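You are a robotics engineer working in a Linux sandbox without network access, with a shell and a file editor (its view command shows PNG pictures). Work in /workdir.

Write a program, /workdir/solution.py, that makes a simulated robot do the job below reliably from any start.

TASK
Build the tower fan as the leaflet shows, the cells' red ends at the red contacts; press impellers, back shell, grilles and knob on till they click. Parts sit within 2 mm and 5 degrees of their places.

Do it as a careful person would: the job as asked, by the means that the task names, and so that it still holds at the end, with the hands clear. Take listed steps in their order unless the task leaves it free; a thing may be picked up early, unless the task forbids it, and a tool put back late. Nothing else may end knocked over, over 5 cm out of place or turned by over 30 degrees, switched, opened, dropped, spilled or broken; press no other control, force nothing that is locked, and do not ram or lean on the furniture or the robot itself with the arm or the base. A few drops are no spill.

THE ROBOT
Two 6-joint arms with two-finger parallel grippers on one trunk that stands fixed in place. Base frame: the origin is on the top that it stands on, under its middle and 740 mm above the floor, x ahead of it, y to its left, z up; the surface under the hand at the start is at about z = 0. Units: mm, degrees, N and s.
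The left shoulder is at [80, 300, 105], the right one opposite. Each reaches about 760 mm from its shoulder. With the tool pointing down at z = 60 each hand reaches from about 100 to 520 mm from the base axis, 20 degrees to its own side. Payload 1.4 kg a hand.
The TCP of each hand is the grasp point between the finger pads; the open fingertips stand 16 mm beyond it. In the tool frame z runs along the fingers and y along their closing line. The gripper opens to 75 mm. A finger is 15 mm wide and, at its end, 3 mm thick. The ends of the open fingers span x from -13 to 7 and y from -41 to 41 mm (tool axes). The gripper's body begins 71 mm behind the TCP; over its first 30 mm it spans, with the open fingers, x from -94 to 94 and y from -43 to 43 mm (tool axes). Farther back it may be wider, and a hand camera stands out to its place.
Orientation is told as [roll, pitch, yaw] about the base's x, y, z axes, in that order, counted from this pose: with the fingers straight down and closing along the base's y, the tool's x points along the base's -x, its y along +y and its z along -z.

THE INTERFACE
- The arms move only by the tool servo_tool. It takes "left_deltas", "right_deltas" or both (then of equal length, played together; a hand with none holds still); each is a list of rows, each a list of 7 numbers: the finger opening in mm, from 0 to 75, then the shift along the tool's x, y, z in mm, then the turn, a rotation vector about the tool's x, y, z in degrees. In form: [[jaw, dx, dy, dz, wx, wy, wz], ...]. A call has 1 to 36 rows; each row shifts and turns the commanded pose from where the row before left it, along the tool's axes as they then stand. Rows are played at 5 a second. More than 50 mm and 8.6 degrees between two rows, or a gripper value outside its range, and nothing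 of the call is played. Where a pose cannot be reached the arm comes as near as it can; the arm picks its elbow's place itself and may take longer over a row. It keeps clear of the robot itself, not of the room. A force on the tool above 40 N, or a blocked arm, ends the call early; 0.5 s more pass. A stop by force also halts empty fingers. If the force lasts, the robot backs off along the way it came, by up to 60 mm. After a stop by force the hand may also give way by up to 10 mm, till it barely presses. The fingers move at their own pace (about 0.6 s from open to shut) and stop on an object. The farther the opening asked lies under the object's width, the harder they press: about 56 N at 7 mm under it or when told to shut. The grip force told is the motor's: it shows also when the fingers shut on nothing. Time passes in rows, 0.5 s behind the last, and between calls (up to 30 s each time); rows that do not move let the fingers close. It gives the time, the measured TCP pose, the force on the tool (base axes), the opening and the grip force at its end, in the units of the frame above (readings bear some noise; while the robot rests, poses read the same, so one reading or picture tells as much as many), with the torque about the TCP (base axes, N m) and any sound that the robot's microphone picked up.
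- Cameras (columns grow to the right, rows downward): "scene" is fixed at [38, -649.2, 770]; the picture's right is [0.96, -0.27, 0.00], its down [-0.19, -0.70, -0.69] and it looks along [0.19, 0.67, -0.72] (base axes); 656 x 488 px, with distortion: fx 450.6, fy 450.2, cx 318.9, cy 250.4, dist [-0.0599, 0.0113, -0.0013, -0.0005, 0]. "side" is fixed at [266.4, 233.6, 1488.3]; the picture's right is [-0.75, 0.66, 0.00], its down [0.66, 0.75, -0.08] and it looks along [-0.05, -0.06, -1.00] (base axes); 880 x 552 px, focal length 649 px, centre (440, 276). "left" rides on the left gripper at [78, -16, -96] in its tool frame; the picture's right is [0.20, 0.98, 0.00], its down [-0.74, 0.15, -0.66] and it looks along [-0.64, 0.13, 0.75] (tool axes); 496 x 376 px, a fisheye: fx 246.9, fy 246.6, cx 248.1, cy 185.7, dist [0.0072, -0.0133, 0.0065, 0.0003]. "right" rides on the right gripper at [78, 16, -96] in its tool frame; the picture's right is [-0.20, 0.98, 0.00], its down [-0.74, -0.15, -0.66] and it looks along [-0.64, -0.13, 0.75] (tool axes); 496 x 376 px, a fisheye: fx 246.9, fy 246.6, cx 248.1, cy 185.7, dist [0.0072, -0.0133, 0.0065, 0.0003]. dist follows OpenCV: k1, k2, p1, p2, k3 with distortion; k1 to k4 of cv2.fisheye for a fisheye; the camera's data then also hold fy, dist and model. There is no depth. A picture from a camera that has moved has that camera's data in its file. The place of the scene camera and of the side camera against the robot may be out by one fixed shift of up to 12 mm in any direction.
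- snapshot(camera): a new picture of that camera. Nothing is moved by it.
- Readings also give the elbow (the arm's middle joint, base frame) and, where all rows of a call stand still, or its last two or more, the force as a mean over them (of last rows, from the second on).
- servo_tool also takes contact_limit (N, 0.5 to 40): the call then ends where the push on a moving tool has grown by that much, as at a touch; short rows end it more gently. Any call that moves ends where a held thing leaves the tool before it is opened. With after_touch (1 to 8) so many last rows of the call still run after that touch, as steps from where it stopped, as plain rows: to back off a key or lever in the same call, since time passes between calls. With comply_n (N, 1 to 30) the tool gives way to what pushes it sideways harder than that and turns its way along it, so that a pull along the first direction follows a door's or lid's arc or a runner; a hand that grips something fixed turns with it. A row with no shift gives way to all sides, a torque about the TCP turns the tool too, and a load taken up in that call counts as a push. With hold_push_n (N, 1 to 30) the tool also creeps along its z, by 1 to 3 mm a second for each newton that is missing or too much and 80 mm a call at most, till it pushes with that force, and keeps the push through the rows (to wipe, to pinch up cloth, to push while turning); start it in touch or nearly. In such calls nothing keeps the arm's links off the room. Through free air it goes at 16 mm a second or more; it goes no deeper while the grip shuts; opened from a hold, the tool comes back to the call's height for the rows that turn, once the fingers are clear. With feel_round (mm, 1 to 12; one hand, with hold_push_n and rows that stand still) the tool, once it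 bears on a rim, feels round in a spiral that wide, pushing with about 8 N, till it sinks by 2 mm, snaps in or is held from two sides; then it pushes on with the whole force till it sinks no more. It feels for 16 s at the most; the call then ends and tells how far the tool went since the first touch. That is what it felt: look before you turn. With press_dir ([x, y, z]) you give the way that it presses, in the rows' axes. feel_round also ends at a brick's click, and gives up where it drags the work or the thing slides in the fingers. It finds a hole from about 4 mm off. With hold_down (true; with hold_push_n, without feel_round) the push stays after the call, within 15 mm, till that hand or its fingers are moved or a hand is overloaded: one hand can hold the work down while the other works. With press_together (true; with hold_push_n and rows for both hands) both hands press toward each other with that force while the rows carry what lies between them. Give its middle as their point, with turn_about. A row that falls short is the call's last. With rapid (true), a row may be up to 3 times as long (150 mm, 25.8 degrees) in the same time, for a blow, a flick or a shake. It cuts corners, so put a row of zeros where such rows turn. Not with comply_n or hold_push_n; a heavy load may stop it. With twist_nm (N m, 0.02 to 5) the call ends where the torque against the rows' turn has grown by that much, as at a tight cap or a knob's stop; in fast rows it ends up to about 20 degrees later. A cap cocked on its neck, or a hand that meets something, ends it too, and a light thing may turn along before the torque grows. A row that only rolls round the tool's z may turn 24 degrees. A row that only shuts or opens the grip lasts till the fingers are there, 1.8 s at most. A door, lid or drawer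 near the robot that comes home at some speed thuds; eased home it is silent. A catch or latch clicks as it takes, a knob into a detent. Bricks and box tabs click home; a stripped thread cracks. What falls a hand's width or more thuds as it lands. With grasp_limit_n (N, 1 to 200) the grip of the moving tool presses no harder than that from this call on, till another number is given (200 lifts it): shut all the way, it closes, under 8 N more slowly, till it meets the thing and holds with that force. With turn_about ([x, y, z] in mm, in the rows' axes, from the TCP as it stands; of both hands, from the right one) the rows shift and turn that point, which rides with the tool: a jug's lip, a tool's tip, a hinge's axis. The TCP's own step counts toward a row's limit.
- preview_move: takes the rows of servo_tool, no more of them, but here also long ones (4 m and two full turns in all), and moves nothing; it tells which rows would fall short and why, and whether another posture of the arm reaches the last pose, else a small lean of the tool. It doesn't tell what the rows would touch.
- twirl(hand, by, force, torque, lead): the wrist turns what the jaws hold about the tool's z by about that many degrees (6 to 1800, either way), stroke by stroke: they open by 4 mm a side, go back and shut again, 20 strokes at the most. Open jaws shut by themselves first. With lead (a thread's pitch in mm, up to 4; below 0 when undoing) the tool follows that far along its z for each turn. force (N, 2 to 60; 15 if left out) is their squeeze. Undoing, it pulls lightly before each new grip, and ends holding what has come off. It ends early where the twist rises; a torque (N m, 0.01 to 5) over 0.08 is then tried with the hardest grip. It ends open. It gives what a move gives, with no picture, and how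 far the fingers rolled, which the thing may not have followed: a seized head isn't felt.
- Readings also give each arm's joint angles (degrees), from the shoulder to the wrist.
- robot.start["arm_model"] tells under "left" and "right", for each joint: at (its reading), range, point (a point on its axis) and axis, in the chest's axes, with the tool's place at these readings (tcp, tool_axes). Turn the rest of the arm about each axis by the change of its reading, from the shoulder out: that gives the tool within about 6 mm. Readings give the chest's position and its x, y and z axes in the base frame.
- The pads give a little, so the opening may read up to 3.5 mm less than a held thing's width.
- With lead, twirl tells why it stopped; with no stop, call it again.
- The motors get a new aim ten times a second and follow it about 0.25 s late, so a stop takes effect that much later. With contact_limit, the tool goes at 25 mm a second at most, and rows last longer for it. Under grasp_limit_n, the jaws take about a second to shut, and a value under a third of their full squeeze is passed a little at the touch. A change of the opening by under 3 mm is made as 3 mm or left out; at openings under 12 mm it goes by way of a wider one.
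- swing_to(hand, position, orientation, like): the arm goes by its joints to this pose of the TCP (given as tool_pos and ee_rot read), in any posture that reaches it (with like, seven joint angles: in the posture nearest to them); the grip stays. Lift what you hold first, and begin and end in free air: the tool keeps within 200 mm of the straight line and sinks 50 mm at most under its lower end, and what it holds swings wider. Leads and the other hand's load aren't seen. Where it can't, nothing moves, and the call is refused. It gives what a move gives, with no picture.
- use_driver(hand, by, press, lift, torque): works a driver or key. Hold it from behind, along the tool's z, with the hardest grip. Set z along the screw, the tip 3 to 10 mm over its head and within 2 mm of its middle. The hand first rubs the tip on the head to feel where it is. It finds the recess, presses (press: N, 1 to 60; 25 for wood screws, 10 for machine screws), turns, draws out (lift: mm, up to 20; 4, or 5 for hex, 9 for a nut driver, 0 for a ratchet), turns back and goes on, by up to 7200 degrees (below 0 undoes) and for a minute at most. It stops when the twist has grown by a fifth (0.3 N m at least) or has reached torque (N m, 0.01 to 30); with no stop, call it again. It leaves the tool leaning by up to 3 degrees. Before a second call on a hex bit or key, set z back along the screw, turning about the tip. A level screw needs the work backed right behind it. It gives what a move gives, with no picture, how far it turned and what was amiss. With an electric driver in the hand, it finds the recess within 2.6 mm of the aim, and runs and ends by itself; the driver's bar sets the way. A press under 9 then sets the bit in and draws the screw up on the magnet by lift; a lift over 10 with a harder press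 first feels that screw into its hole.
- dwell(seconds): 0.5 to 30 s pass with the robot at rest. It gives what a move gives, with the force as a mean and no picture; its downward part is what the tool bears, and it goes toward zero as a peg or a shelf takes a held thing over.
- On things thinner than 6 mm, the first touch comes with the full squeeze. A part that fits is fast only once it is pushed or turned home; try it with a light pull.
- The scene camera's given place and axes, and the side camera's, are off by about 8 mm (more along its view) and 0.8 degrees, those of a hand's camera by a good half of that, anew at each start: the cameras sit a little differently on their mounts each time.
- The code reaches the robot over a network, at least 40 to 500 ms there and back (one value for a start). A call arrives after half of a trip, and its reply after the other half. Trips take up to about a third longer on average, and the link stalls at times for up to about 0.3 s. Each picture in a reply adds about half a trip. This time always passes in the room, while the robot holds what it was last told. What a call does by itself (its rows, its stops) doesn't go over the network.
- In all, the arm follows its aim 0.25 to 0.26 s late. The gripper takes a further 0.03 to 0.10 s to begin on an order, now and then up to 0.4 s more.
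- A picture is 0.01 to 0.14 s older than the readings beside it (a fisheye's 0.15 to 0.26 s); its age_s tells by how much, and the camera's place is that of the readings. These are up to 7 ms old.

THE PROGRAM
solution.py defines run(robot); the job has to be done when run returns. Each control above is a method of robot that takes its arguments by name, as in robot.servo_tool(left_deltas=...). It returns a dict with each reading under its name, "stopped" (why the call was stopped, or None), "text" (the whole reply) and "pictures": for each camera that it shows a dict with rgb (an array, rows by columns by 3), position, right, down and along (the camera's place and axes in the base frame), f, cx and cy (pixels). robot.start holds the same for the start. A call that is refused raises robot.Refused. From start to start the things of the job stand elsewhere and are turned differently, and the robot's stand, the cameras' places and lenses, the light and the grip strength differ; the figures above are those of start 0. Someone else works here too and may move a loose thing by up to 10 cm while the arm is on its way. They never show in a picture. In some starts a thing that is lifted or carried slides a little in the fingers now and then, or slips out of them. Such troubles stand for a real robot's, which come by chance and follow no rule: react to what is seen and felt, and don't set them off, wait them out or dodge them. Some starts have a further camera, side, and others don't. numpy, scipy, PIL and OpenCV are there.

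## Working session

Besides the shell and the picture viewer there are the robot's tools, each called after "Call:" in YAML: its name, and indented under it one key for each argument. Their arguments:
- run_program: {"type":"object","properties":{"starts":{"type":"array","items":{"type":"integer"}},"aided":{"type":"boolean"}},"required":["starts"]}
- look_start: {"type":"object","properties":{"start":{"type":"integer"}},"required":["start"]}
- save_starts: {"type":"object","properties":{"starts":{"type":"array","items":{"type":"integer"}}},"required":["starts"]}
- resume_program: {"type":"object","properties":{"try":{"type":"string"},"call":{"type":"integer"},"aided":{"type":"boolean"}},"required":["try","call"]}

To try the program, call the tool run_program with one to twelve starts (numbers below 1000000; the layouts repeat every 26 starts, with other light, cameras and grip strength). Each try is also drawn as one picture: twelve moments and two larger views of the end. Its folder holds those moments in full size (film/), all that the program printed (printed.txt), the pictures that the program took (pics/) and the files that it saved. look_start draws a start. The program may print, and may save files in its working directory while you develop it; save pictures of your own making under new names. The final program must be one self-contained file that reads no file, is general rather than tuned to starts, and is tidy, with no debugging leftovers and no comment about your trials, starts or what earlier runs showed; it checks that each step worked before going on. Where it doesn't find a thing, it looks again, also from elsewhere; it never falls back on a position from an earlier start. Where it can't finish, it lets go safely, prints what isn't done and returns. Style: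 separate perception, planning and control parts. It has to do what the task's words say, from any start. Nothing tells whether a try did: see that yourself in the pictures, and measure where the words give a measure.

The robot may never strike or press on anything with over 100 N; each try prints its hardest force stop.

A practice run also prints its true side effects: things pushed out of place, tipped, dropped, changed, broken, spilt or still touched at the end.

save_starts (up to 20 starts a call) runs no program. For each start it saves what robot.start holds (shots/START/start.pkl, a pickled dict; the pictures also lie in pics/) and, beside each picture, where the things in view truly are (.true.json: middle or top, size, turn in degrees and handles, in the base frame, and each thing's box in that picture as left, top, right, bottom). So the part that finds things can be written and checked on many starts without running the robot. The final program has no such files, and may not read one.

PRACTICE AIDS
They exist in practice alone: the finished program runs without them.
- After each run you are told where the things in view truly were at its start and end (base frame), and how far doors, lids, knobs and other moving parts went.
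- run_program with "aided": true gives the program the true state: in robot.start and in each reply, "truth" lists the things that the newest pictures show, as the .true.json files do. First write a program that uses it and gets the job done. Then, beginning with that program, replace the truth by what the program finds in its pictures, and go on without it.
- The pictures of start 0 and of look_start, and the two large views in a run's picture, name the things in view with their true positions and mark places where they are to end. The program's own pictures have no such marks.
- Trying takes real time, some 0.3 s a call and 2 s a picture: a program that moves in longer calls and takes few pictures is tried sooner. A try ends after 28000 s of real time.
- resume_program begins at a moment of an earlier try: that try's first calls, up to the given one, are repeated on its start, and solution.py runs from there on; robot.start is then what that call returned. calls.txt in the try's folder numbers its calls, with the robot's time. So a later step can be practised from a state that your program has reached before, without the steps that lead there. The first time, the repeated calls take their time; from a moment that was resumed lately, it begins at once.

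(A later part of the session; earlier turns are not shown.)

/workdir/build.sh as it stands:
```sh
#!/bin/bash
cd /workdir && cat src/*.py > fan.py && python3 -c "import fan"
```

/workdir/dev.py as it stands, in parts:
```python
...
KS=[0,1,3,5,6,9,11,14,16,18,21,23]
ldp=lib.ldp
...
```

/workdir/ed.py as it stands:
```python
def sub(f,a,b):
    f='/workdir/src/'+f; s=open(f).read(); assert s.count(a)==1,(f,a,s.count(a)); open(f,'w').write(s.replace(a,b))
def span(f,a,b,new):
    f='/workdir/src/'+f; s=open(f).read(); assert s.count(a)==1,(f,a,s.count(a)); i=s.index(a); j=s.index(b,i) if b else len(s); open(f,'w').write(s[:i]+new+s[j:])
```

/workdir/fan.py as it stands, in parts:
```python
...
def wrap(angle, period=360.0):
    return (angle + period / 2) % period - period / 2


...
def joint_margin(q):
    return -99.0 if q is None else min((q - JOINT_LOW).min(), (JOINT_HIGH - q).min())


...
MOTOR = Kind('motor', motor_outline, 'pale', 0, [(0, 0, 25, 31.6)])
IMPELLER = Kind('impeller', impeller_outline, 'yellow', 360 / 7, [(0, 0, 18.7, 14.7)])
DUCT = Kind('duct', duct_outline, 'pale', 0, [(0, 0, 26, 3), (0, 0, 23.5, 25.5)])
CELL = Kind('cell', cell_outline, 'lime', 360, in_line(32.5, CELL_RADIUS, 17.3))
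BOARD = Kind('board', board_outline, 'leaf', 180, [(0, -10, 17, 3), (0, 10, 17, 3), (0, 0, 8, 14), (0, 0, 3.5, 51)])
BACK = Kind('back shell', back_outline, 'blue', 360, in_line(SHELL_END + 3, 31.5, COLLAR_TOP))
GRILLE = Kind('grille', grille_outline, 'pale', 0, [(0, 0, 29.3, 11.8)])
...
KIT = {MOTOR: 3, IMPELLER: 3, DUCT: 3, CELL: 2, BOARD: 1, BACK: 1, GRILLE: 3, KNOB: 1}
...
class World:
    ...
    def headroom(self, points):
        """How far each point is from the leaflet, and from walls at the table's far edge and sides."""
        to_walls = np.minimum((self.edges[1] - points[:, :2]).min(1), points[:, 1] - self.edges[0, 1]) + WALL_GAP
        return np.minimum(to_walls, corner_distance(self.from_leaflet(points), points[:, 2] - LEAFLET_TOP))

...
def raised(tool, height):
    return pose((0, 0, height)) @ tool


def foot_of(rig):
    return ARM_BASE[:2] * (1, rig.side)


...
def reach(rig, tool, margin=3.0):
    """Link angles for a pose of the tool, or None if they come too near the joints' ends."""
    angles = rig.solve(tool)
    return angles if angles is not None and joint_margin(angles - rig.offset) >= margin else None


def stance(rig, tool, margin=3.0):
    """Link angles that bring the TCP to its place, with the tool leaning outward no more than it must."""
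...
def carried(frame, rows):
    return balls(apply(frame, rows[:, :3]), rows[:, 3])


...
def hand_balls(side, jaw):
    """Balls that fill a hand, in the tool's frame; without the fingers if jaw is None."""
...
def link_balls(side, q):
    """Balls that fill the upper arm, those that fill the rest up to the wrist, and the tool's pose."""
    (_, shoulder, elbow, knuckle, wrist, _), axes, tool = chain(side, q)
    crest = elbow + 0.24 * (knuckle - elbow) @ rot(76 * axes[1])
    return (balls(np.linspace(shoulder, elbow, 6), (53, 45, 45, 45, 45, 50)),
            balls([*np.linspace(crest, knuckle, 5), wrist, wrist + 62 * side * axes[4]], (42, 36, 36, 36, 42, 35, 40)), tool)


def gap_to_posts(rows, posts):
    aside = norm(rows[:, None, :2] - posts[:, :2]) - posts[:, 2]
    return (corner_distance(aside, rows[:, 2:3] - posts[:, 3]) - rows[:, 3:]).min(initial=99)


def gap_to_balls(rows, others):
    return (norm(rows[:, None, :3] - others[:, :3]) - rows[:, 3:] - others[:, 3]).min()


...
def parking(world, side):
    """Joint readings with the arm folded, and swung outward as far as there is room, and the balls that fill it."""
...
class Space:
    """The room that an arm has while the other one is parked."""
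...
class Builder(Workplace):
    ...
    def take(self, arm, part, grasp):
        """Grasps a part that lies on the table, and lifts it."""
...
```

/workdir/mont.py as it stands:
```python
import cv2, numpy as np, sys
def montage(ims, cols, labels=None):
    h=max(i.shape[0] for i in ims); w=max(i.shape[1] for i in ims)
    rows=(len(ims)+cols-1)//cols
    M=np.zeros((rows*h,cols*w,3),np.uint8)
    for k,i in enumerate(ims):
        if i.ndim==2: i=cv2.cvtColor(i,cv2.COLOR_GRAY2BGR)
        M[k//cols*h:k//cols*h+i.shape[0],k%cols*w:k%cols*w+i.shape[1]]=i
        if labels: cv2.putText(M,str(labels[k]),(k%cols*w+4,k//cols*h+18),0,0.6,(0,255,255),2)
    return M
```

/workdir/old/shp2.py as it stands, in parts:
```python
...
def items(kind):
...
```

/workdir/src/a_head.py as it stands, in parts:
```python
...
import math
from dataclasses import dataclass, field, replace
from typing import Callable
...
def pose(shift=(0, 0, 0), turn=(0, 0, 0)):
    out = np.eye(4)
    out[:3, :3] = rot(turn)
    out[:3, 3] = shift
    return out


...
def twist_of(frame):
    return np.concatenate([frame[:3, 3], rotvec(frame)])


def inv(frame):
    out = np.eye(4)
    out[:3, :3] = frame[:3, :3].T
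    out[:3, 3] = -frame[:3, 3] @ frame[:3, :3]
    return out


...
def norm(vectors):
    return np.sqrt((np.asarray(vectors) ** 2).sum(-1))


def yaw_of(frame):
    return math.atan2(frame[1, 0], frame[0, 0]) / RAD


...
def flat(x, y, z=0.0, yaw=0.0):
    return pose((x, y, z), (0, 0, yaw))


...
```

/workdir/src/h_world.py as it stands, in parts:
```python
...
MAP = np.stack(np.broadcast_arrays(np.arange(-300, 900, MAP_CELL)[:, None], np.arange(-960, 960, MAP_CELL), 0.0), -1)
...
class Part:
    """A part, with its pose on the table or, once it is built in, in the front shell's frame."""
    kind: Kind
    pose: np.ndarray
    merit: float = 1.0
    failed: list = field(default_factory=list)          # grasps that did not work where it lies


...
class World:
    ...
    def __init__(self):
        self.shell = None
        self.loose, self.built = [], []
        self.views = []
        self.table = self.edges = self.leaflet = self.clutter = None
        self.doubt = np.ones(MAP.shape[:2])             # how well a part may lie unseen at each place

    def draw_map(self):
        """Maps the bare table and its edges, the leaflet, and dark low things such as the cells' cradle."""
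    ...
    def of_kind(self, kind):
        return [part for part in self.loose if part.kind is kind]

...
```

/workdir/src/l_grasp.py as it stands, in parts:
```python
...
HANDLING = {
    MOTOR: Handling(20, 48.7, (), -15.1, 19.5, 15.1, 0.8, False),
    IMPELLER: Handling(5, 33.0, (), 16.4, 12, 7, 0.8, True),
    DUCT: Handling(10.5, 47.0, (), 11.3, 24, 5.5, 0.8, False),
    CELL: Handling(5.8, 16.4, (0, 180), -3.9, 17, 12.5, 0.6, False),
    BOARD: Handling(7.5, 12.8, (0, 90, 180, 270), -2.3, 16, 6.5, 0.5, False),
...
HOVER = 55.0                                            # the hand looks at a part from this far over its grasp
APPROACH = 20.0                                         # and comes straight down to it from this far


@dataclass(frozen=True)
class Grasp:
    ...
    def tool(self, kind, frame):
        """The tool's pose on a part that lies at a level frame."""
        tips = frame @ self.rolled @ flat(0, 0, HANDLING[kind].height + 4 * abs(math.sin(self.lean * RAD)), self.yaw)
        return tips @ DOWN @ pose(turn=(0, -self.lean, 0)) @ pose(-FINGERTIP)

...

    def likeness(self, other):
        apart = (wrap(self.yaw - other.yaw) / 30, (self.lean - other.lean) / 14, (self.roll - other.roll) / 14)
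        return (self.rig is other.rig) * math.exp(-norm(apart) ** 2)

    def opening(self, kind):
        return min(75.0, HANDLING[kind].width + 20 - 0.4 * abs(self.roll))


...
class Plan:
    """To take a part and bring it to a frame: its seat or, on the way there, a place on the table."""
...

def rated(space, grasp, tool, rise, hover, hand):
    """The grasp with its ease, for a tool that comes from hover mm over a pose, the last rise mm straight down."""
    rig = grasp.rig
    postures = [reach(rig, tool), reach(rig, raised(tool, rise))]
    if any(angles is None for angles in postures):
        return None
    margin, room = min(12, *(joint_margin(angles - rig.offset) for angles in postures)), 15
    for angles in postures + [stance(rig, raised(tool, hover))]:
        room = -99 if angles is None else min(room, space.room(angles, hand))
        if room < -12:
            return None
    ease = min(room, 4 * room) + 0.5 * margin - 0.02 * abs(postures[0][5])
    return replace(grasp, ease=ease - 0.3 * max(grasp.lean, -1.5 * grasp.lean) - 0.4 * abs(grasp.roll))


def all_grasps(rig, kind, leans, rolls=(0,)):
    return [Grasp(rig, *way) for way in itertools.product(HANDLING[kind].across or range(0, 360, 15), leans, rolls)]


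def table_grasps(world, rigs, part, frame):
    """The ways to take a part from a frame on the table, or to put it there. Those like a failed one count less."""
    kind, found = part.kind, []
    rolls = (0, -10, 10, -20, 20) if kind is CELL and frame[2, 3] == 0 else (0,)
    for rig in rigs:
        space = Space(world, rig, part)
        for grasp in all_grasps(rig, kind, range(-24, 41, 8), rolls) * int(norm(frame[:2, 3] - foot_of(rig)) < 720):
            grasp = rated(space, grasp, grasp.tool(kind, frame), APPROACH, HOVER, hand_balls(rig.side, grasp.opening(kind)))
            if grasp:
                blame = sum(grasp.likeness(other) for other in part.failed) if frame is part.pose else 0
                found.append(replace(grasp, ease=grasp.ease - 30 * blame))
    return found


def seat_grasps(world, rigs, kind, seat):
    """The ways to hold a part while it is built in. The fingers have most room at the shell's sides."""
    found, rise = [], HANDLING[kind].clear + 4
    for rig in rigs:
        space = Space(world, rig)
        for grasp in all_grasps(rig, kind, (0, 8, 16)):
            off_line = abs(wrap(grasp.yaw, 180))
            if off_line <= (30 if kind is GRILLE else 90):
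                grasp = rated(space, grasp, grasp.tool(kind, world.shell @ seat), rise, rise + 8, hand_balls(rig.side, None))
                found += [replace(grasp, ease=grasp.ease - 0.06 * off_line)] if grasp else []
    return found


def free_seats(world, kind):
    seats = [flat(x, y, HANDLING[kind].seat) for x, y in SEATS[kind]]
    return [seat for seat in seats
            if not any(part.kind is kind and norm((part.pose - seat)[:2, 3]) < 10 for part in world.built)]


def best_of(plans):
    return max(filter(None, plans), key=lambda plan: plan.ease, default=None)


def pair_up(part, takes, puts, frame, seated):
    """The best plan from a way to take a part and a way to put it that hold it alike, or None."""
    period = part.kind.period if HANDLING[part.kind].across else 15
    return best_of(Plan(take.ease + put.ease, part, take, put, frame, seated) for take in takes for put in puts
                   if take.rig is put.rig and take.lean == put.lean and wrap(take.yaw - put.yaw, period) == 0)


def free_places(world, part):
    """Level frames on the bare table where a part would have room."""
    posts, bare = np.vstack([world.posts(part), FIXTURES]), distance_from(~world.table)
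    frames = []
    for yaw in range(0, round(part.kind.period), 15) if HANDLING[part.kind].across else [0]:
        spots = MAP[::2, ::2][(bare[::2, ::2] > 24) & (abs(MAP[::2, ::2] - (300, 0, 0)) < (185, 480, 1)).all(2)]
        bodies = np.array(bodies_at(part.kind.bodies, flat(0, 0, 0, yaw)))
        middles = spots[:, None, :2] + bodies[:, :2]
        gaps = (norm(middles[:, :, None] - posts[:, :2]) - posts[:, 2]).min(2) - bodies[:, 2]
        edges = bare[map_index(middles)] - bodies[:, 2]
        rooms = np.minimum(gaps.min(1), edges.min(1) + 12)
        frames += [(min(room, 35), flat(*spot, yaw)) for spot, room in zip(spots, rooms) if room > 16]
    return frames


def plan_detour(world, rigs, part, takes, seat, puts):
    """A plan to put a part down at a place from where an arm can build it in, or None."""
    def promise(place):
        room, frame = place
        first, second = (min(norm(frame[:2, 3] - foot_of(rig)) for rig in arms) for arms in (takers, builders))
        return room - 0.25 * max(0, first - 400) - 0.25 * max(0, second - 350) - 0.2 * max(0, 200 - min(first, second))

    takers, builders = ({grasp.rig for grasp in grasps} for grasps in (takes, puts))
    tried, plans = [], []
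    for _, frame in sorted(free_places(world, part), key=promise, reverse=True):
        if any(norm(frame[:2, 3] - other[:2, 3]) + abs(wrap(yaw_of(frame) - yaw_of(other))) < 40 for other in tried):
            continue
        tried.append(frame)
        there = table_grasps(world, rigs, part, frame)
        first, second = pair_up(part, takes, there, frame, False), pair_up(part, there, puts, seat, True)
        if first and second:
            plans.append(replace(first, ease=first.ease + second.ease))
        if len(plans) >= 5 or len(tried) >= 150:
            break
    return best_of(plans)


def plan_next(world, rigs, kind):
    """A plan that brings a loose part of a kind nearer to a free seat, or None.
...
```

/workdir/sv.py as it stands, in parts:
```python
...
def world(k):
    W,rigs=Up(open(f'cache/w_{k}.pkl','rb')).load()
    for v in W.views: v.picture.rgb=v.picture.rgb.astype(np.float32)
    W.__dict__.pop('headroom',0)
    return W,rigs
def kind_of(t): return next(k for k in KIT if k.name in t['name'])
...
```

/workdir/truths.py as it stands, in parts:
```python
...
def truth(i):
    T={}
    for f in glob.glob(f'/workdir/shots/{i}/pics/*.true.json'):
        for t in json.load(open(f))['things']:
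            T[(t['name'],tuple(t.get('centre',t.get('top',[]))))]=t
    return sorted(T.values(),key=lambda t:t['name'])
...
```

```bash
cd /workdir
python3 - <<'E'
from ed import *
sub('h_world.py',"""    merit: float = 1.0
    failed: list = field(default_factory=list)          # grasps that did not work where it lies
""","""    merit: float = 1.0
""")
sub('a_head.py',"dataclass, field, replace","dataclass, replace")
sub('h_world.py',"""        self.doubt = np.ones(MAP.shape[:2])             # how well a part may lie unseen at each place
""","""        self.doubt = np.ones(MAP.shape[:2])             # how well a part may lie unseen at each place
        self.mishaps = []                               # (rig, tool's pose) where a step did not work
""")
span('l_grasp.py',"    def likeness(self, other):","    def opening(","")
span('l_grasp.py',"def rated(space","def all_grasps",'''def rated(space, grasp, tool, rise, hover, hand):
    """The grasp with its ease, for a tool that comes from hover mm over a pose, the last rise mm straight down.

    It counts less if it is like one that did not work.
    """
    rig = grasp.rig
    postures = [reach(rig, tool), reach(rig, raised(tool, rise))]
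    if any(angles is None for angles in postures):
        return None
    margin, room = min(12, *(joint_margin(angles - rig.offset) for angles in postures)), 15
    for angles in postures + [stance(rig, raised(tool, hover))]:
        room = -99 if angles is None else min(room, space.room(angles, hand))
        if room < -12:
            return None
    blame = sum(math.exp(-norm(twist_of(inv(tool) @ other) / (25, 25, 25, 14, 14, 30)) ** 2)
                for arm, other in space.world.mishaps if arm is rig)
    ease = min(room, 4 * room) + 0.5 * margin - 0.02 * abs(postures[0][5]) - 20 * blame
    return replace(grasp, ease=ease - 0.3 * max(grasp.lean, -1.5 * grasp.lean) - 0.4 * abs(grasp.roll))


''')
span('l_grasp.py',"def table_grasps(","def seat_grasps",'''def rated_on_table(space, grasp, kind, frame):
    return rated(space, grasp, grasp.tool(kind, frame), APPROACH, HOVER, hand_balls(grasp.rig.side, grasp.opening(kind)))


def table_grasps(world, rigs, part, frame):
    """The ways to take a part from a frame on the table, or to put it there."""
    kind, found = part.kind, []
    rolls = (0, -10, 10, -20, 20) if kind is CELL and frame[2, 3] == 0 else (0,)
    for rig in rigs:
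        if norm(frame[:2, 3] - foot_of(rig)) < 720:
            space = Space(world, rig, part)
            found += [rated_on_table(space, grasp, kind, frame) for grasp in all_grasps(rig, kind, range(-24, 41, 8), rolls)]
    return list(filter(None, found))


''')
E
./build.sh
cat > plantest.py <<'E'
from dev import *
import sv,truths
def world_for(k):
    W,rigs=sv.world(k); W.mishaps=[]; W.draw_map(); T=truths.truth(k)
    L=[Part(sv.kind_of(t),flat(*t['centre'][:2],8 if t['foot_top_z'][0]>4 else 0,t['yaw'])) for t in T]
    for p in L:
        c=[q for q in W.of_kind(p.kind) if norm((q.pose-p.pose)[:2,3])<20]
        if c and p.kind in (CELL,BOARD,BACK): p.pose=flat(*p.pose[:3,3],yaw_of(c[0].pose))
    g=[q for q in W.of_kind(GRILLE) if all(norm((q.pose-p.pose)[:2,3])>30 for p in L)]
    W.loose=L+sorted(g,key=lambda q:-q.merit)[:1]
    return W,rigs
if __name__=='__main__':
  for k in [int(x) for x in sys.argv[1].split(',') if x] if ',' in sys.argv[1] else range(int(sys.argv[1]),26,2):
    W,rigs=world_for(k); o=[]; t0=time.time()
    for kind in KIT:
        n=0
        while free_seats(W,kind) and W.of_kind(kind) and n<8:
            p=plan_next(W,rigs,kind); n+=1
            if not p: o.append(f'**{kind.name[:3]} NONE {[q.pose[:2,3].round().tolist() for q in W.of_kind(kind)]}**'); [W.loose.remove(q) for q in W.of_kind(kind)]; break
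            s=f"{kind.name[:3]}{'LR'[p.take.rig.side<0]}{p.take.ease:.0f},{p.put.ease:.0f}"+(f"/{p.take.lean}" if p.take.lean else '')+(f"r{p.take.roll}" if p.take.roll else '')
            if p.seated:
                W.loose.remove(p.part); W.built.append(Part(kind,p.frame))
                if min(p.take.ease,p.put.ease)<4 or p.take.lean>8: o.append(s+f"{p.part.pose[:2,3].astype(int)}")
            else: o.append('<'+s+f"{p.part.pose[:2,3].astype(int)}>{p.frame[:2,3].astype(int)}>"); p.part.pose=p.frame.copy()
    print(k,'%.0fs'%(time.time()-t0),[int(parking(W,s)[0][0]) for s in (1,-1)],*o,flush=True)
E
export OMP_NUM_THREADS=1; (timeout 560 python3 plantest.py 0 > o1.txt 2>&1 & timeout 560 python3 plantest.py 1 > o2.txt 2>&1; wait); sort -n o1.txt o2.txt
```

```text
0 56s [-60, -30] celL11,15/16[538 389] <boaR20,21[ 468 -158]>[164  80]> <knoR21,21[ 396 -222]>[164  64]>
1 41s [-50, -60] <bacR20,19[345  -4]>[ 260 -464]>
2 55s [-60, -30] <impL1,9/40[618 383]>[372 272]> griR16,16/16[ 359 -322] <knoR19,21[ 508 -176]>[116  80]>
3 50s [-60, -30] <boaR20,21[ 448 -192]>[164  16]> <knoR21,21[ 265 -206]>[116  64]>
4 45s [-60, -60] impR14,15/16[117 194] boaL-25,15/16[ 106 -177] <knoR20,21[ 462 -298]>[116  96]>
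5 35s [-60, -30] knoL-30,20[ 118 -190]
6 60s [-10, -60] <motL21,21[307 214]>[116 -80]> <motL19,21[486 211]>[116 -80]> impR1,15/16[ 44 152] celL3,16/16[453 117] griR16,15/16[ 528 -480]
7 77s [-10, -60] <motL21,21[469 173]>[164 -96]> <motL21,21[255 241]>[116 -96]> <impL21,21[383 259]>[164 -80]> celL-6,16/16r-20[587  72] <griR11,14/24[ 548 -510]>[ 308 -464]>
8 36s [-60, -60] celL16,15/16[541 317] boaL15,15/16[462  42] knoR16,12/16[ 277 -255]
9 55s [-60, -30] <impL14,14/24[586 342]>[276 432]> <boaL10,13/24[464 -55]>[180 464]> <knoR21,21[ 290 -210]>[164 128]>
10 53s [-60, 0] impL14,15/16[403 696] celL6,14/16r20[558 530] <griR14,14/24[538 -96]>[132 112]> <knoR21,21[ 244 -220]>[164  96]>
11 65s [-10, -60] <motL21,21[237 335]>[116  16]> <impL20,21[472 270]>[116  32]> <celL14,12/24[537  79]>[164  80]>
12 68s [-30, -60] <motL20,21[213 275]>[116  16]> <impL21,21[367 269]>[116  16]> <impL21,21[444 376]>[116  16]>
13 44s [-60, -30] griR16,15/16[ 548 -275] <knoR21,21[ 302 -207]>[116  64]>
14 44s [-60, -60] motL13,16/16[558 338] <ducR9,11/32[ 603 -266]>[ 260 -304]> boaR15,15/16[ 381 -170] <knoR21,21[ 402 -341]>[164  80]>
15 54s [-60, -60] <impL11,11/32[632 257]>[164 -16]> <bacL20,19[412  54]>[148 464]> <knoR21,21[ 321 -457]>[164 -32]>
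16 33s [-60, 0] celL20,-14[233 567]
17 44s [-60, -60] celL4,20[534 316] boaR15,14/16[ 437 -358] <knoR21,21[ 470 -267]>[116 -48]>
18 44s [-60, 0] motL3,20[ 85 429] impL14,15/16[337 734] <boaR21,20[ 356 -141]>[148 112]> <griR9,9/40[607 -63]>[164  16]> <knoR20,21[ 179 -226]>[164 -32]>
19 29s [-60, -60] boaR15,15/16[ 471 -105]
20 46s [-60, -60] motL16,16/16[465  19] boaR16,15/16[ 346 -511] <knoR21,21[ 414 -353]>[148 -16]>
21 33s [-60, 0] impL-20,20[136 372] griL15,15/16[ 368 -104]
```

```bash
cd /workdir && sort -n o1.txt o2.txt | tail -4; cat > t.py <<'E'
from plantest import *
def parts(space,angles,hand):
    rig=space.rig; upper,rest,tool=link_balls(rig.side,angles-rig.offset); rows=carried(tool,hand)
    o=dict(up=gap_to_balls(rows,upper),fix=gap_to_posts(rows,FIXTURES),hr=gap_to_balls(rows,space.robot),lr=gap_to_balls(rest,space.robot))
    *links,tool=link_balls(rig.side,angles)
    rows=np.vstack([carried(rig.base@tool@rig.fingers,hand),carried(rig.base,np.vstack(links)[2:])])
    o['posts']=gap_to_posts(rows[rows[:,2]<110],space.posts); o['head']=(space.world.headroom(rows[:,:3])-rows[:,3]).min()
    return {k:round(v) for k,v in o.items() if v<20}
for k,kind,xy in((4,BOARD,(106,-177)),(5,KNOB,(118,-190)),(21,IMPELLER,(136,372)),(7,CELL,(587,72)),(18,MOTOR,(85,429)),(6,IMPELLER,(44,152))):
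    W,rigs=world_for(k); p=min(W.of_kind(kind),key=lambda p:norm(p.pose[:2,3]-xy))
    W.loose=[q for q in W.loose if list(KIT).index(q.kind)>=list(KIT).index(kind)]
    G=sorted(table_grasps(W,rigs,p,p.pose),key=lambda g:-g.ease)
    print(k,kind.name,len(G))
    for r in rigs:
      for g in [g for g in G if g.rig is r][:2]:
        sp=Space(W,g.rig,p); T=g.tool(kind,p.pose); h=hand_balls(g.rig.side,g.opening(kind))
        print('  ','LR'[r.side<0],g.yaw,g.lean,g.roll,round(g.ease),reach(r,T).round(),parts(sp,reach(r,T),h),parts(sp,stance(r,raised(T,HOVER)),h))
E
OMP_NUM_THREADS=1 python3 t.py
```

```text
18 44s [-60, 0] motL3,20[ 85 429] impL14,15/16[337 734] <boaR21,20[ 356 -141]>[148 112]> <griR9,9/40[607 -63]>[164  16]> <knoR20,21[ 179 -226]>[164 -32]>
19 29s [-60, -60] boaR15,15/16[ 471 -105]
20 46s [-60, -60] motL16,16/16[465  19] boaR16,15/16[ 346 -511] <knoR21,21[ 414 -353]>[148 -16]>
21 33s [-60, 0] impL-20,20[136 372] griL15,15/16[ 368 -104]
4 board 32
   L 0 -16 0 -2 [ 75.  39.  80.  55.  74. 114.] {'fix': 7} {'fix': 16, 'hr': 15}
   L 180 40 0 -4 [ 76.  36.  83.  42.  53. -60.] {'fix': 6} {}
   R 0 -8 0 13 [ 53.  -7. 138.  56.  87.  15.] {'up': 15, 'fix': 14} {'fix': 15}
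   R 0 -16 0 9 [ 52.   2. 133.  60.  85.  13.] {'fix': 14} {'fix': 18}
5 knob 81
   L 330 -24 0 -12 [72. 51. 63. 65. 65. 95.] {'fix': 2, 'hr': 13} {'fix': 10, 'hr': 11}
   L 330 -16 0 -24 [75. 51. 59. 68. 73. 97.] {'fix': 1, 'hr': 2} {'fix': 9, 'hr': -2}
   R 330 0 0 15 [ 51. -22. 146.  56.  89.  29.] {'fix': 12} {'fix': 14}
   R 345 -16 0 14 [ 51.  -2. 136.  61.  85.  13.] {'up': 18, 'fix': 18} {'fix': 19}
21 impeller 23
   L 105 -24 0 -6 [-51.   4. 136.  65.  87.   7.] {'up': 3, 'fix': 3} {'up': 10, 'fix': 4}
   L 15 -24 0 -11 [ -4.  -6. 145.  62. 103. -33.] {'up': 8, 'fix': 14} {'up': 3, 'fix': 15}
7 cell 13
   L 180 -8 -20 7 [ 18.  48.  65.  46.  86. 103.] {} {}
   L 180 0 -20 4 [ 21.  50.  61.  51.  95. 106.] {'head': 15} {}
18 motor 48
   L 210 -8 0 13 [-89. -10. 136.  62.  89.  12.] {'up': 15, 'fix': 14} {}
   L 195 -24 0 10 [-84.   8. 126.  70.  90.   2.] {} {}
6 impeller 73
   L 75 -8 0 7 [ 83.  -4. 136.  56.  87.  14.] {'up': 12, 'fix': 8} {'fix': 8}
   L 75 -16 0 3 [ 82.   5. 130.  60.  86.  12.] {'fix': 8} {'fix': 11}
   R 210 16 0 1 [93. 38. 76. 51. 96. 26.] {'fix': 3, 'hr': 15, 'lr': 10} {'hr': 16, 'lr': 8}
   R 195 32 0 0 [ 97.  29.  94.  33. 111.  42.] {'fix': 7} {}
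```

```bash
cd /workdir && python3 - <<'E'
from ed import *
sub('l_grasp.py',"""def table_grasps(world, rigs, part, frame):""","""def table_grasps(world, rigs, part, frame, leans):""")
sub('l_grasp.py',"all_grasps(rig, kind, range(-24, 41, 8), rolls)","all_grasps(rig, kind, leans, rolls)")
sub('l_grasp.py',"all_grasps(rig, kind, (0, 8, 16))","all_grasps(rig, kind, SEAT_LEANS)")
sub('l_grasp.py',"""APPROACH = 20.0                                         # and comes straight down to it from this far
""","""APPROACH = 20.0                                         # and comes straight down to it from this far
SEAT_LEANS, TABLE_LEANS = (0, 8, 16), range(-24, 41, 8)
EASY = 4.0                                              # a grasp of less ease is worth a detour
""")
span('l_grasp.py',"def pair_up(","def free_places",'''def jointly(*eases):
    return 0.8 * min(eases) + 0.2 * max(eases)


def pair_up(part, takes, puts, frame, seated):
    """The best plan from a way to take a part and a way to put it that hold it alike, or None."""
    period = part.kind.period if HANDLING[part.kind].across else 15
    return best_of(Plan(jointly(take.ease, put.ease), part, take, put, frame, seated) for take in takes for put in puts
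                   if take.rig is put.rig and take.lean == put.lean and wrap(take.yaw - put.yaw, period) == 0)


''')
span('l_grasp.py',"def plan_detour(",None,'''def plan_detour(world, rigs, part, seat, puts):
    """A plan to put a part down at a place from where an arm can build it in, or None."""
    def best_few(grasps):
        top = max((grasp.ease for grasp in grasps), default=0)
        return [grasp for grasp in grasps if grasp.ease > top - 8]

    def promise(place):
        room, frame = place
        first, second = (min(norm(frame[:2, 3] - foot_of(grasp.rig)) for grasp in ways[::5]) for ways in (takes, puts))
        return room - 0.25 * max(0, first - 400) - 0.25 * max(0, second - 350) - 0.2 * max(0, 200 - min(first, second))

    takes, puts = best_few(table_grasps(world, rigs, part, part.pose, TABLE_LEANS)), best_few(puts)
    if not takes or not puts:
        return None
    tried, plans = [], []
    for _, frame in sorted(free_places(world, part), key=promise, reverse=True):
        if any(norm(frame[:2, 3] - other[:2, 3]) + abs(wrap(yaw_of(frame) - yaw_of(other))) < 40 for other in tried):
            continue
        tried.append(frame)
        there = table_grasps(world, rigs, part, frame, {grasp.lean for grasp in takes + puts})
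        first, second = pair_up(part, takes, there, frame, False), pair_up(part, there, puts, seat, True)
        if first and second:
            plans.append(replace(first, ease=jointly(first.ease, second.ease) - 5))
        if len(plans) >= 5 or len(tried) >= 150:
            break
    return best_of(plans)


def plan_next(world, rigs, kind):
    """A plan that brings a loose part of a kind nearer to a free seat, or None.

    The parts are shared out among the seats so that as few as can be need a detour.
    """
    parts, seats = world.of_kind(kind), free_seats(world, kind)
    takes = [table_grasps(world, rigs, part, part.pose, SEAT_LEANS) for part in parts]
    puts = [seat_grasps(world, rigs, kind, seat) for seat in seats]
    direct = {(p, s): pair_up(parts[p], takes[p], puts[s], seats[s], True)
              for p in range(len(parts)) for s in range(len(seats))}
    easy = {pair: plan for pair, plan in direct.items() if plan and plan.ease > EASY}
    shares = [[easy[p, s] for s, p in enumerate(order) if (p, s) in easy]
              for order in itertools.permutations(range(max(len(parts), len(seats))), len(seats))]
    share = max(shares, key=lambda plans: sum(10 + plan.ease for plan in plans))
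    if share:
        return share[0]
    return best_of([*direct.values()] + [plan_detour(world, rigs, part, seats[0], puts[0]) for part in parts])


''')
sub('l_grasp.py',"""        first, second = (min(norm(frame[:2, 3] - foot_of(grasp.rig)) for grasp in ways[::5]) for ways in (takes, puts))
""","""        first, second = (min(norm(frame[:2, 3] - foot_of(rig)) for rig in arms) for arms in (takers, builders))
""")
sub('l_grasp.py',"""        return None
    tried, plans = [], []
""","""        return None
    takers, builders = ({grasp.rig for grasp in grasps} for grasps in (takes, puts))
    tried, plans = [], []
""")
E
./build.sh; export OMP_NUM_THREADS=1; (timeout 570 python3 plantest.py 0 > o1.txt 2>&1 & timeout 570 python3 plantest.py 1 > o2.txt 2>&1; wait); sort -n o1.txt o2.txt
```

```text
0 27s [-60, -30] celL11,15/16[538 389] <boaR20,21[ 468 -158]>[164  80]> griR16,16/16[ 463 -246] <knoR21,21[ 396 -222]>[164  64]>
1 19s [-50, -60] <bacR20,19[345  -4]>[ 260 -464]>
2 30s [-60, -30] <impL1,9/40[618 383]>[372 272]> griR16,16/16[ 359 -322] <knoR19,21[ 508 -176]>[148 112]>
3 32s [-60, -30] impL16,15/16[546 420] <boaR20,21[ 448 -192]>[164  16]> <knoR21,21[ 265 -206]>[116  64]>
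4 27s [-60, -60] impR14,15/16[117 194] <boaR13,16/-8[ 106 -177]>[164  80]> <knoR20,21[ 462 -298]>[116  96]>
5 29s [-60, -30] <knoR15,21[ 118 -190]>[164  64]>
6 48s [-10, -60] <motL21,21[307 214]>[116 -80]> <motL19,21[486 211]>[116  16]> <impL7,17/-8[ 44 152]>[116  16]> celL3,16/16[453 117] griR16,15/16[ 528 -480]
7 60s [-10, -60] <motL21,21[255 241]>[164 -96]> <motL21,21[469 173]>[164 -96]> <impL21,21[383 259]>[164 -80]> <celL7,16/-8r-20[587  72]>[116 -96]> <griR11,14/24[ 548 -510]>[ 308 -464]>
8 19s [-60, -60] impL16,16/16[370 397] celL16,15/16[541 317] boaL15,15/16[462  42] knoR16,12/16[ 277 -255]
9 36s [-60, -30] <impL14,14/24[586 342]>[276 432]> ducR16,16/16[ 525 -277] <boaL10,13/24[464 -55]>[180 464]> <knoR21,21[ 290 -210]>[148 112]>
10 29s [-60, 0] impL14,15/16[403 696] celL6,14/16r20[558 530] griR16,16/16[ 428 -161] <griR14,14/24[538 -96]>[132 112]> <knoR21,21[ 244 -220]>[164 -32]>
11 37s [-10, -60] <motL21,21[237 335]>[116  16]> <impL20,21[472 270]>[116 -16]> <celL14,12/24[537  79]>[164  80]>
12 42s [-30, -60] <motL20,21[213 275]>[164  64]> <impL21,21[367 269]>[116  16]> <impL21,21[444 376]>[116  16]>
13 26s [-60, -30] griR16,15/16[ 548 -275] <knoR21,21[ 302 -207]>[164 -32]>
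14 29s [-60, -60] motL13,16/16[558 338] <ducR9,11/32[ 603 -266]>[ 260 -304]> boaR15,15/16[ 381 -170] <knoR21,21[ 402 -341]>[164  80]>
15 36s [-60, -60] <impL11,11/32[632 257]>[164 -16]> <bacL20,19[412  54]>[148 464]> <knoR21,21[ 321 -457]>[164 -32]>
16 48s [-60, 0] <celL19,20[412 537]>[372 160]> <celL20,20[372 160]>[372 160]> <celL20,20[372 160]>[372 160]> <celL20,20[372 160]>[372 160]> <celL20,20[372 160]>[372 160]> <celL20,20[372 160]>[372 160]> <celL20,20[372 160]>[372 160]>
17 26s [-60, -60] motL16,16/16[292 320] celL4,20[534 316] boaR15,14/16[ 437 -358] <knoR21,21[ 470 -267]>[116  64]>
18 28s [-60, 0] motL3,20[ 85 429] impL14,15/16[337 734] <boaR21,20[ 356 -141]>[148 112]> griR16,16/16[ 491 -150] <griR9,9/40[607 -63]>[164  64]> <knoR20,21[ 179 -226]>[164 -32]>
19 17s [-60, -60] motL16,16/16[220 490] boaR15,15/16[ 471 -105]
20 27s [-60, -60] motL16,16/16[465  19] boaR16,15/16[ 346 -511] <knoR21,21[ 414 -353]>[148 -16]>
21 21s [-60, 0] <impL-6,10/-24[136 372]>[180 464]> griL15,15/16[ 368 -104] griR16,16/16[ 508 -153]
22 30s [-60, 0] <motL-0,9/40[601 495]>[308 448]> <boaR20,21[ 314 -180]>[180  16]> <griR21,21[ 246 -242]>[212 -32]>
23 46s [-30, -60] <impL21,21[481 320]>[116  16]> <impL21,21[346 142]>[164  32]> <celL13,15/16[525 141]>[132  16]> griR15,15/16[ 549 -442]
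24 26s [-60, -30] <motL-3,14/-16[153 264]>[132 112]> ducR16,16/16[ 495 -196] <boaR21,20[ 450 -117]>[164  80]>
25 28s [-60, -30] ducR16,16/16[ 390 -202] <knoR21,21[ 375 -274]>[116  16]>
```

```bash
cd /workdir && python3 - <<'E'
from ed import *
sub('l_grasp.py',"ease=jointly(first.ease, second.ease) - 5","ease=min(first.ease, second.ease) - 5")
s=open('/workdir/t.py').read(); s=s[:s.index('for k,kind')]+'''
W,rigs=world_for(16); print(twist_of(W.shell),W.leaflet,W.edges)
for kind in (MOTOR,IMPELLER,DUCT):
    W.built+=[Part(kind,s) for s in free_seats(W,kind)]; W.loose=[p for p in W.loose if p.kind is not kind]
for seat in free_seats(W,CELL):
    G=sorted(seat_grasps(W,rigs,CELL,seat),key=lambda g:-g.ease)
    for g in G:
        sp=Space(W,g.rig); T=g.tool(CELL,W.shell@seat); h=hand_balls(g.rig.side,None); r=g.rig
        print('  ','LR'[r.side<0],g.yaw,g.lean,round(g.ease),reach(r,T).round(),parts(sp,reach(r,T),h),parts(sp,stance(r,raised(T,29)),h))
'''
open('/workdir/t.py','w').write(s)
E
./build.sh; OMP_NUM_THREADS=1 python3 t.py
```

```text
[180.47 209.84  25.     0.     0.   -90.15] [416. 208.] [[-164. -408.]
 [ 628.  832.]]
   L 180 0 -14 [-13. -35. 148.  68.  90.  76.] {'up': -2} {'up': 10}
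   L 180 8 -20 [ -1. -36. 147.  69.  98.  89.] {'up': -2} {'up': 12}
   L 180 16 -20 [ 11. -34. 146.  72. 105. 102.] {'up': -2} {'up': 15}
   L 0 0 -27 [ 28. -31. 146.  66.  90. -62.] {'up': -5} {'up': 8}
   L 0 8 -39 [ 17. -35. 147.  67.  82. -73.] {'up': -7} {'up': 6}
   L 0 16 -45 [  5. -36. 147.  69.  74. -85.] {'up': -8} {'up': 4}
   L 0 0 20 [ 23. -23. 142.  62.  90. -67.] {} {}
   L 180 0 19 [-11. -26. 144.  63.  90.  79.] {} {}
   L 0 8 17 [ 14. -26. 143.  63.  82. -76.] {} {}
   L 180 8 17 [ -1. -27. 143.  64.  98.  89.] {} {}
   L 0 16 14 [  4. -27. 143.  64.  74. -86.] {} {}
   L 180 16 14 [  9. -26. 142.  67. 105.  99.] {} {}
```

```bash
cd /workdir && cat ins.py; grep -h "  sink" runs/013_start*/notes.txt | awk '$4>2.0' | cut -c1-110 | head -60
```

```text
import sys,glob,re,collections
R=collections.defaultdict(list)
for f in sorted(glob.glob(f'/workdir/runs/{sys.argv[1]}_start*/notes.txt')):
    k=f.split('start')[1].split('/')[0]; cur=None
    for l in open(f):
        m=re.match(r'([A-Z]+)( SHELL)? ([LR]) .*-> (seat|table).* ck (\d+)',l)
        if m: cur=dict(k=k,ck=m[5],h=[],p=[],done=0,lower=0); (R[m[1]] if m[4]=='seat' else []).append(cur)
        elif cur:
            if l.startswith('  sink'): cur['h'].append(float(l.split()[3]))
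            if l.startswith('   press'): cur['p'].append(int(l.split()[1]))
            if l.startswith('  DONE'): cur['done']=1
for kind,L in R.items():
    L=[c for c in L if c['h']]; one=[c for c in L if len(c['h'])==1 and c['done']]
    print(kind,len(L),'first-time',len(one),'h',[min(c['h'][0] for c in one),max(c['h'][0] for c in one)] if one else '','force',dict(collections.Counter(c['p'][-1] for c in L if c['done'] and c['p'])))
    for c in L:
        if c not in one: print('    ',c['k'],'ck',c['ck'],'OK' if c['done'] else 'FAIL',' '.join('%.1f'%h for h in c['h']),'presses',len(c['p']))
  sink 3 h 11.80 15.67 [0.2 0.3 11.8 -1.2 0.5 -0.1] [-4.6 2.3 3.5]
  sink 3 h 11.45 16.99 [0.2 0.1 11.5 -1.5 -1.1 0.3] [-4.5 3.0 4.2]
  sink 3 h 12.30 16.66 [0.5 0.8 12.3 -0.9 0.0 0.1] [-5.2 2.9 3.5]
  sink 4 h 8.74 13.95 [-0.1 -0.7 8.7 0.0 -0.2 0.3] [-1.1 0.9 6.1]
  sink 3 h 8.51 20.18 [0.1 -0.1 8.5 0.4 -0.4 0.2] [-1.3 0.2 8.0]
  sink 5 h 7.79 17.00 [0.3 -0.9 7.8 0.0 0.0 -0.2] [0.3 0.6 8.8]
  sink 4 h 3.87 16.28 [-1.4 -0.5 3.9 -0.1 0.4 0.1] [1.4 -4.5 9.3]
  sink 5 h 3.61 15.70 [-1.2 -1.5 3.6 -0.0 0.5 -0.1] [0.1 -5.1 9.6]
  sink 3 h 8.99 13.85 [0.9 0.3 9.0 -0.9 -0.3 0.5] [-1.7 1.4 1.7]
  sink 4 h 6.84 9.66 [0.6 0.6 6.8 -0.3 0.1 0.2] [-1.0 0.8 2.2]
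  sink 3 h 14.77 19.20 [0.7 -0.2 14.8 -0.4 -0.2 -0.1] [-2.0 1.6 2.6]
  sink 2 h 14.52 15.02 [0.6 -0.3 14.5 -0.1 -0.3 -0.0] [-1.3 2.4 1.4]
  sink 3 h 12.66 19.43 [0.3 -1.3 12.7 -3.3 -1.1 0.3] [-2.6 -2.4 3.9]
  sink 3 h 17.30 18.53 [-0.2 0.3 17.3 -0.2 -0.9 0.5] [-1.4 2.6 1.7]
  sink 2 h 15.15 15.96 [-0.7 -0.1 15.2 -0.0 -1.0 0.6] [-3.5 5.0 -0.2]
  sink 3 h 15.69 20.16 [0.1 0.4 15.7 0.3 0.3 0.3] [-1.0 2.8 1.7]
  sink 3 h 9.85 11.78 [-0.1 0.2 9.9 -0.0 -0.6 0.2] [-3.5 3.0 3.0]
  sink 2 h 9.99 10.89 [-0.6 0.7 10.0 -0.1 -0.8 0.3] [-3.5 4.5 2.4]
  sink 3 h 6.39 10.95 [-0.3 -1.0 6.4 -1.3 -0.0 0.4] [-1.6 3.1 1.3]
  sink 3 h 10.30 13.19 [0.4 0.6 10.3 0.1 -0.5 0.3] [-3.9 4.6 2.7]
  sink 3 h 6.56 10.74 [-2.4 -1.1 6.6 -2.0 -0.2 0.6] [-4.2 4.5 1.7]
  sink 3 h 8.79 10.12 [-3.0 -1.1 8.8 -0.3 -0.9 0.3] [-0.4 0.4 3.2]
  sink 3 h 6.70 13.52 [-1.5 1.0 6.7 -1.5 0.8 0.4] [-2.1 1.7 3.3]
  sink 3 h 7.19 9.83 [-4.8 -1.1 7.2 -1.2 -1.2 -0.1] [-1.6 -1.0 2.6]
  sink 3 h 7.75 11.70 [-0.4 0.2 7.7 -0.4 1.0 -0.1] [-2.0 3.3 1.9]
  sink 3 h 3.98 6.90 [2.2 1.0 4.0 0.5 -0.2 0.1] [0.5 -0.5 8.6]
  sink 4 h 8.96 13.44 [0.6 0.3 9.0 -0.5 -0.2 0.4] [-1.8 0.7 1.9]
  sink 2 h 7.95 8.96 [0.1 0.8 8.0 -0.7 -0.7 -0.1] [-1.7 0.3 1.3]
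  sink 3 h 7.96 9.42 [-0.7 0.3 8.0 -0.0 0.4 0.3] [-1.9 2.6 0.4]
  sink 2 h 8.39 9.10 [-0.5 0.1 8.4 0.1 -0.0 -0.3] [-1.7 2.1 1.5]
  sink 2 h 10.50 11.39 [0.4 -0.3 10.5 -0.7 -0.4 -0.0] [0.6 0.0 2.8]
  sink 3 h 8.35 10.34 [0.3 0.6 8.4 -0.3 -0.6 0.1] [-1.3 2.6 0.2]
  sink 3 h 9.11 13.01 [-0.6 0.3 9.1 -0.7 0.8 0.3] [-0.7 1.3 1.4]
  sink 2 h 6.67 7.31 [-0.6 0.5 6.7 -0.8 0.1 0.2] [-1.4 2.0 1.8]
  sink 3 h 9.60 12.94 [0.0 0.3 9.6 0.1 0.4 0.1] [0.7 -0.8 2.4]
  sink 3 h 9.63 13.10 [0.1 -0.6 9.6 0.1 -0.1 0.1] [-0.6 1.8 2.0]
  sink 2 h 8.39 9.09 [-0.8 -1.0 8.4 0.3 -0.2 0.2] [-0.5 -1.3 1.4]
  sink 2 h 9.66 10.87 [0.4 0.9 9.7 -0.1 -0.1 0.1] [-1.9 1.9 0.7]
  sink 2 h 8.89 9.64 [-1.2 -0.2 8.9 -0.1 0.1 0.2] [-1.1 2.4 1.0]
  sink 3 h 8.24 9.82 [-0.2 -0.2 8.2 -0.2 -1.0 0.2] [-1.0 2.2 1.0]
  sink 2 h 10.70 10.79 [-0.3 -0.1 10.7 0.6 -0.1 0.1] [-1.4 1.2 2.1]
  sink 3 h 8.51 10.66 [-0.0 1.2 8.5 -0.5 -0.1 0.3] [-2.2 3.5 -0.1]
  sink 2 h 10.19 10.56 [-0.1 0.3 10.2 0.8 -0.7 -0.5] [-0.1 -1.0 2.9]
  sink 3 h 7.11 10.71 [-0.0 -0.5 7.1 -0.1 0.1 -0.4] [0.2 -0.2 1.6]
  sink 3 h 7.79 12.97 [0.1 -0.6 7.8 -0.9 0.2 0.1] [-2.1 3.7 0.0]
  sink 3 h 3.37 8.49 [-0.2 -0.4 3.4 0.3 0.1 -0.2] [-1.7 -1.9 1.7]
  sink 4 h 2.21 10.84 [-0.2 -1.2 2.2 -0.2 0.0 -0.0] [0.1 0.1 7.9]
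  sink 4 h 2.09 10.30 [-0.1 -0.2 2.1 -0.1 -0.0 -0.1] [2.5 1.3 9.0]
  sink 4 h 2.14 10.88 [0.2 0.1 2.1 -0.0 0.0 -0.0] [0.7 0.7 9.6]
  sink 3 h 12.28 18.76 [0.9 0.0 12.3 -0.4 1.3 0.1] [-3.8 8.3 0.0]
  sink 2 h 12.12 13.13 [-0.5 0.0 12.1 -0.2 0.2 -0.2] [-3.3 4.9 0.3]
  sink 5 h 3.54 10.65 [-0.3 1.2 3.3 0.4 0.0 0.0] [-5.2 1.9 0.6]
  sink 3 h 7.19 10.18 [1.0 0.4 7.2 -0.5 0.1 0.0] [-1.2 1.9 0.7]
  sink 2 h 7.87 8.13 [0.7 -0.4 7.9 -0.2 0.1 0.1] [-0.2 -0.3 2.4]
  sink 2 h 7.54 8.49 [1.1 1.0 7.5 0.5 0.4 0.1] [0.4 -0.5 2.4]
  sink 2 h 8.75 9.12 [0.6 0.1 8.7 -0.1 -0.1 -0.1] [-0.5 -0.3 1.8]
  sink 2 h 7.28 8.75 [0.3 -0.4 7.3 -0.9 0.2 0.2] [-2.7 2.9 0.1]
  sink 2 h 7.45 7.88 [0.2 0.8 7.5 0.0 -0.4 -0.0] [-1.9 2.8 0.6]
  sink 3 h 10.89 12.97 [0.1 -0.1 10.9 -0.1 0.8 0.1] [0.1 0.4 2.9]
  sink 3 h 8.05 9.44 [-0.6 -0.2 8.1 -0.6 0.2 0.2] [1.4 -1.8 2.4]
```

```bash
cd /workdir && grep -h "   trim" runs/013_start*/notes.txt | awk '{print $2}' | sort -n | uniq -c | tr '\n' ';'; echo; cat > t.py <<'E'
from dev import *
import collections
rows=[]
for k in KS[:0]+[int(d.split('start')[1]) for d in glob.glob('runs/013_start*')]:
    D=ldp(f'runs/013_start{k}/log.pkl'); C=[c for c in D['calls'] if 'aim' in c]; prev={}
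    for c in C:
        p=prev.get(c['h'])
        if p is not None and c['tag']=='trim':
            for j in (3,4,5):
                lead=c['aim'][j]-c['bias'][j]-p['q'][j]
                if abs(lead)>0.4: rows.append((k,j,lead,c['q'][j]-p['q'][j],c['aim'][j]-c['bias'][j]-c['q'][j]))
        prev[c['h']]=c
R=np.array(rows)
for j in (3,4,5):
    r=R[R[:,1]==j]; s=np.sign(r[:,2])
    print('J',j+1,len(r))
    for lo,hi in((.4,.8),(.8,.9),(.9,1),(1,1.1),(1.1,1.25),(1.25,1.5),(1.5,2),(2,9)):
        m=(abs(r[:,2])>=lo)&(abs(r[:,2])<hi)
        if m.sum(): mv=(r[:,3]*s)[m]; print('  lead',lo,hi,m.sum(),'moved %.2f sd %.2f'%(mv.mean(),mv.std()),'lag %.2f sd %.2f'%((r[:,4]*s)[m].mean(),(r[:,4]*s)[m].std()),'still %.2f'%(abs(mv)<.05).mean())
E
python3 t.py
```

```text
     53 1;     43 2;     35 3;     42 4;     24 5;     28 6;     13 7;     10 8;      6 9;      5 10;      3 11;     20 12;
J 4 1034
  lead 0.4 0.8 66 moved 0.02 sd 0.20 lag 0.70 sd 0.21 still 0.23
  lead 0.8 0.9 179 moved 0.07 sd 0.22 lag 0.79 sd 0.23 still 0.20
  lead 0.9 1 207 moved 0.11 sd 0.21 lag 0.84 sd 0.21 still 0.13
  lead 1 1.1 173 moved 0.16 sd 0.22 lag 0.89 sd 0.22 still 0.14
  lead 1.1 1.25 192 moved 0.19 sd 0.24 lag 0.97 sd 0.23 still 0.09
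  lead 1.25 1.5 135 moved 0.33 sd 0.28 lag 1.01 sd 0.29 still 0.13
  lead 1.5 2 54 moved 0.17 sd 0.33 lag 1.55 sd 0.40 still 0.54
  lead 2 9 28 moved 0.06 sd 0.26 lag 2.13 sd 0.34 still 0.75
J 5 787
  lead 0.4 0.8 17 moved 0.01 sd 0.14 lag 0.76 sd 0.14 still 0.35
  lead 0.8 0.9 109 moved 0.05 sd 0.14 lag 0.80 sd 0.14 still 0.22
  lead 0.9 1 168 moved 0.11 sd 0.16 lag 0.83 sd 0.16 still 0.15
  lead 1 1.1 156 moved 0.15 sd 0.18 lag 0.90 sd 0.17 still 0.14
  lead 1.1 1.25 159 moved 0.24 sd 0.19 lag 0.92 sd 0.19 still 0.09
  lead 1.25 1.5 91 moved 0.26 sd 0.25 lag 1.11 sd 0.25 still 0.10
  lead 1.5 2 67 moved 0.27 sd 0.37 lag 1.41 sd 0.42 still 0.31
  lead 2 9 20 moved 0.19 sd 0.42 lag 2.06 sd 0.48 still 0.30
J 6 15
  lead 0.4 0.8 2 moved 0.07 sd 0.00 lag 0.70 sd 0.01 still 0.00
  lead 0.8 0.9 1 moved 0.15 sd 0.00 lag 0.68 sd 0.00 still 0.00
  lead 1 1.1 2 moved 0.25 sd 0.15 lag 0.82 sd 0.15 still 0.00
  lead 1.25 1.5 6 moved 0.93 sd 0.34 lag 0.46 sd 0.36 still 0.00
  lead 1.5 2 3 moved 1.19 sd 0.08 lag 0.44 sd 0.14 still 0.00
  lead 2 9 1 moved 1.70 sd 0.00 lag 0.61 sd 0.00 still 0.00
```

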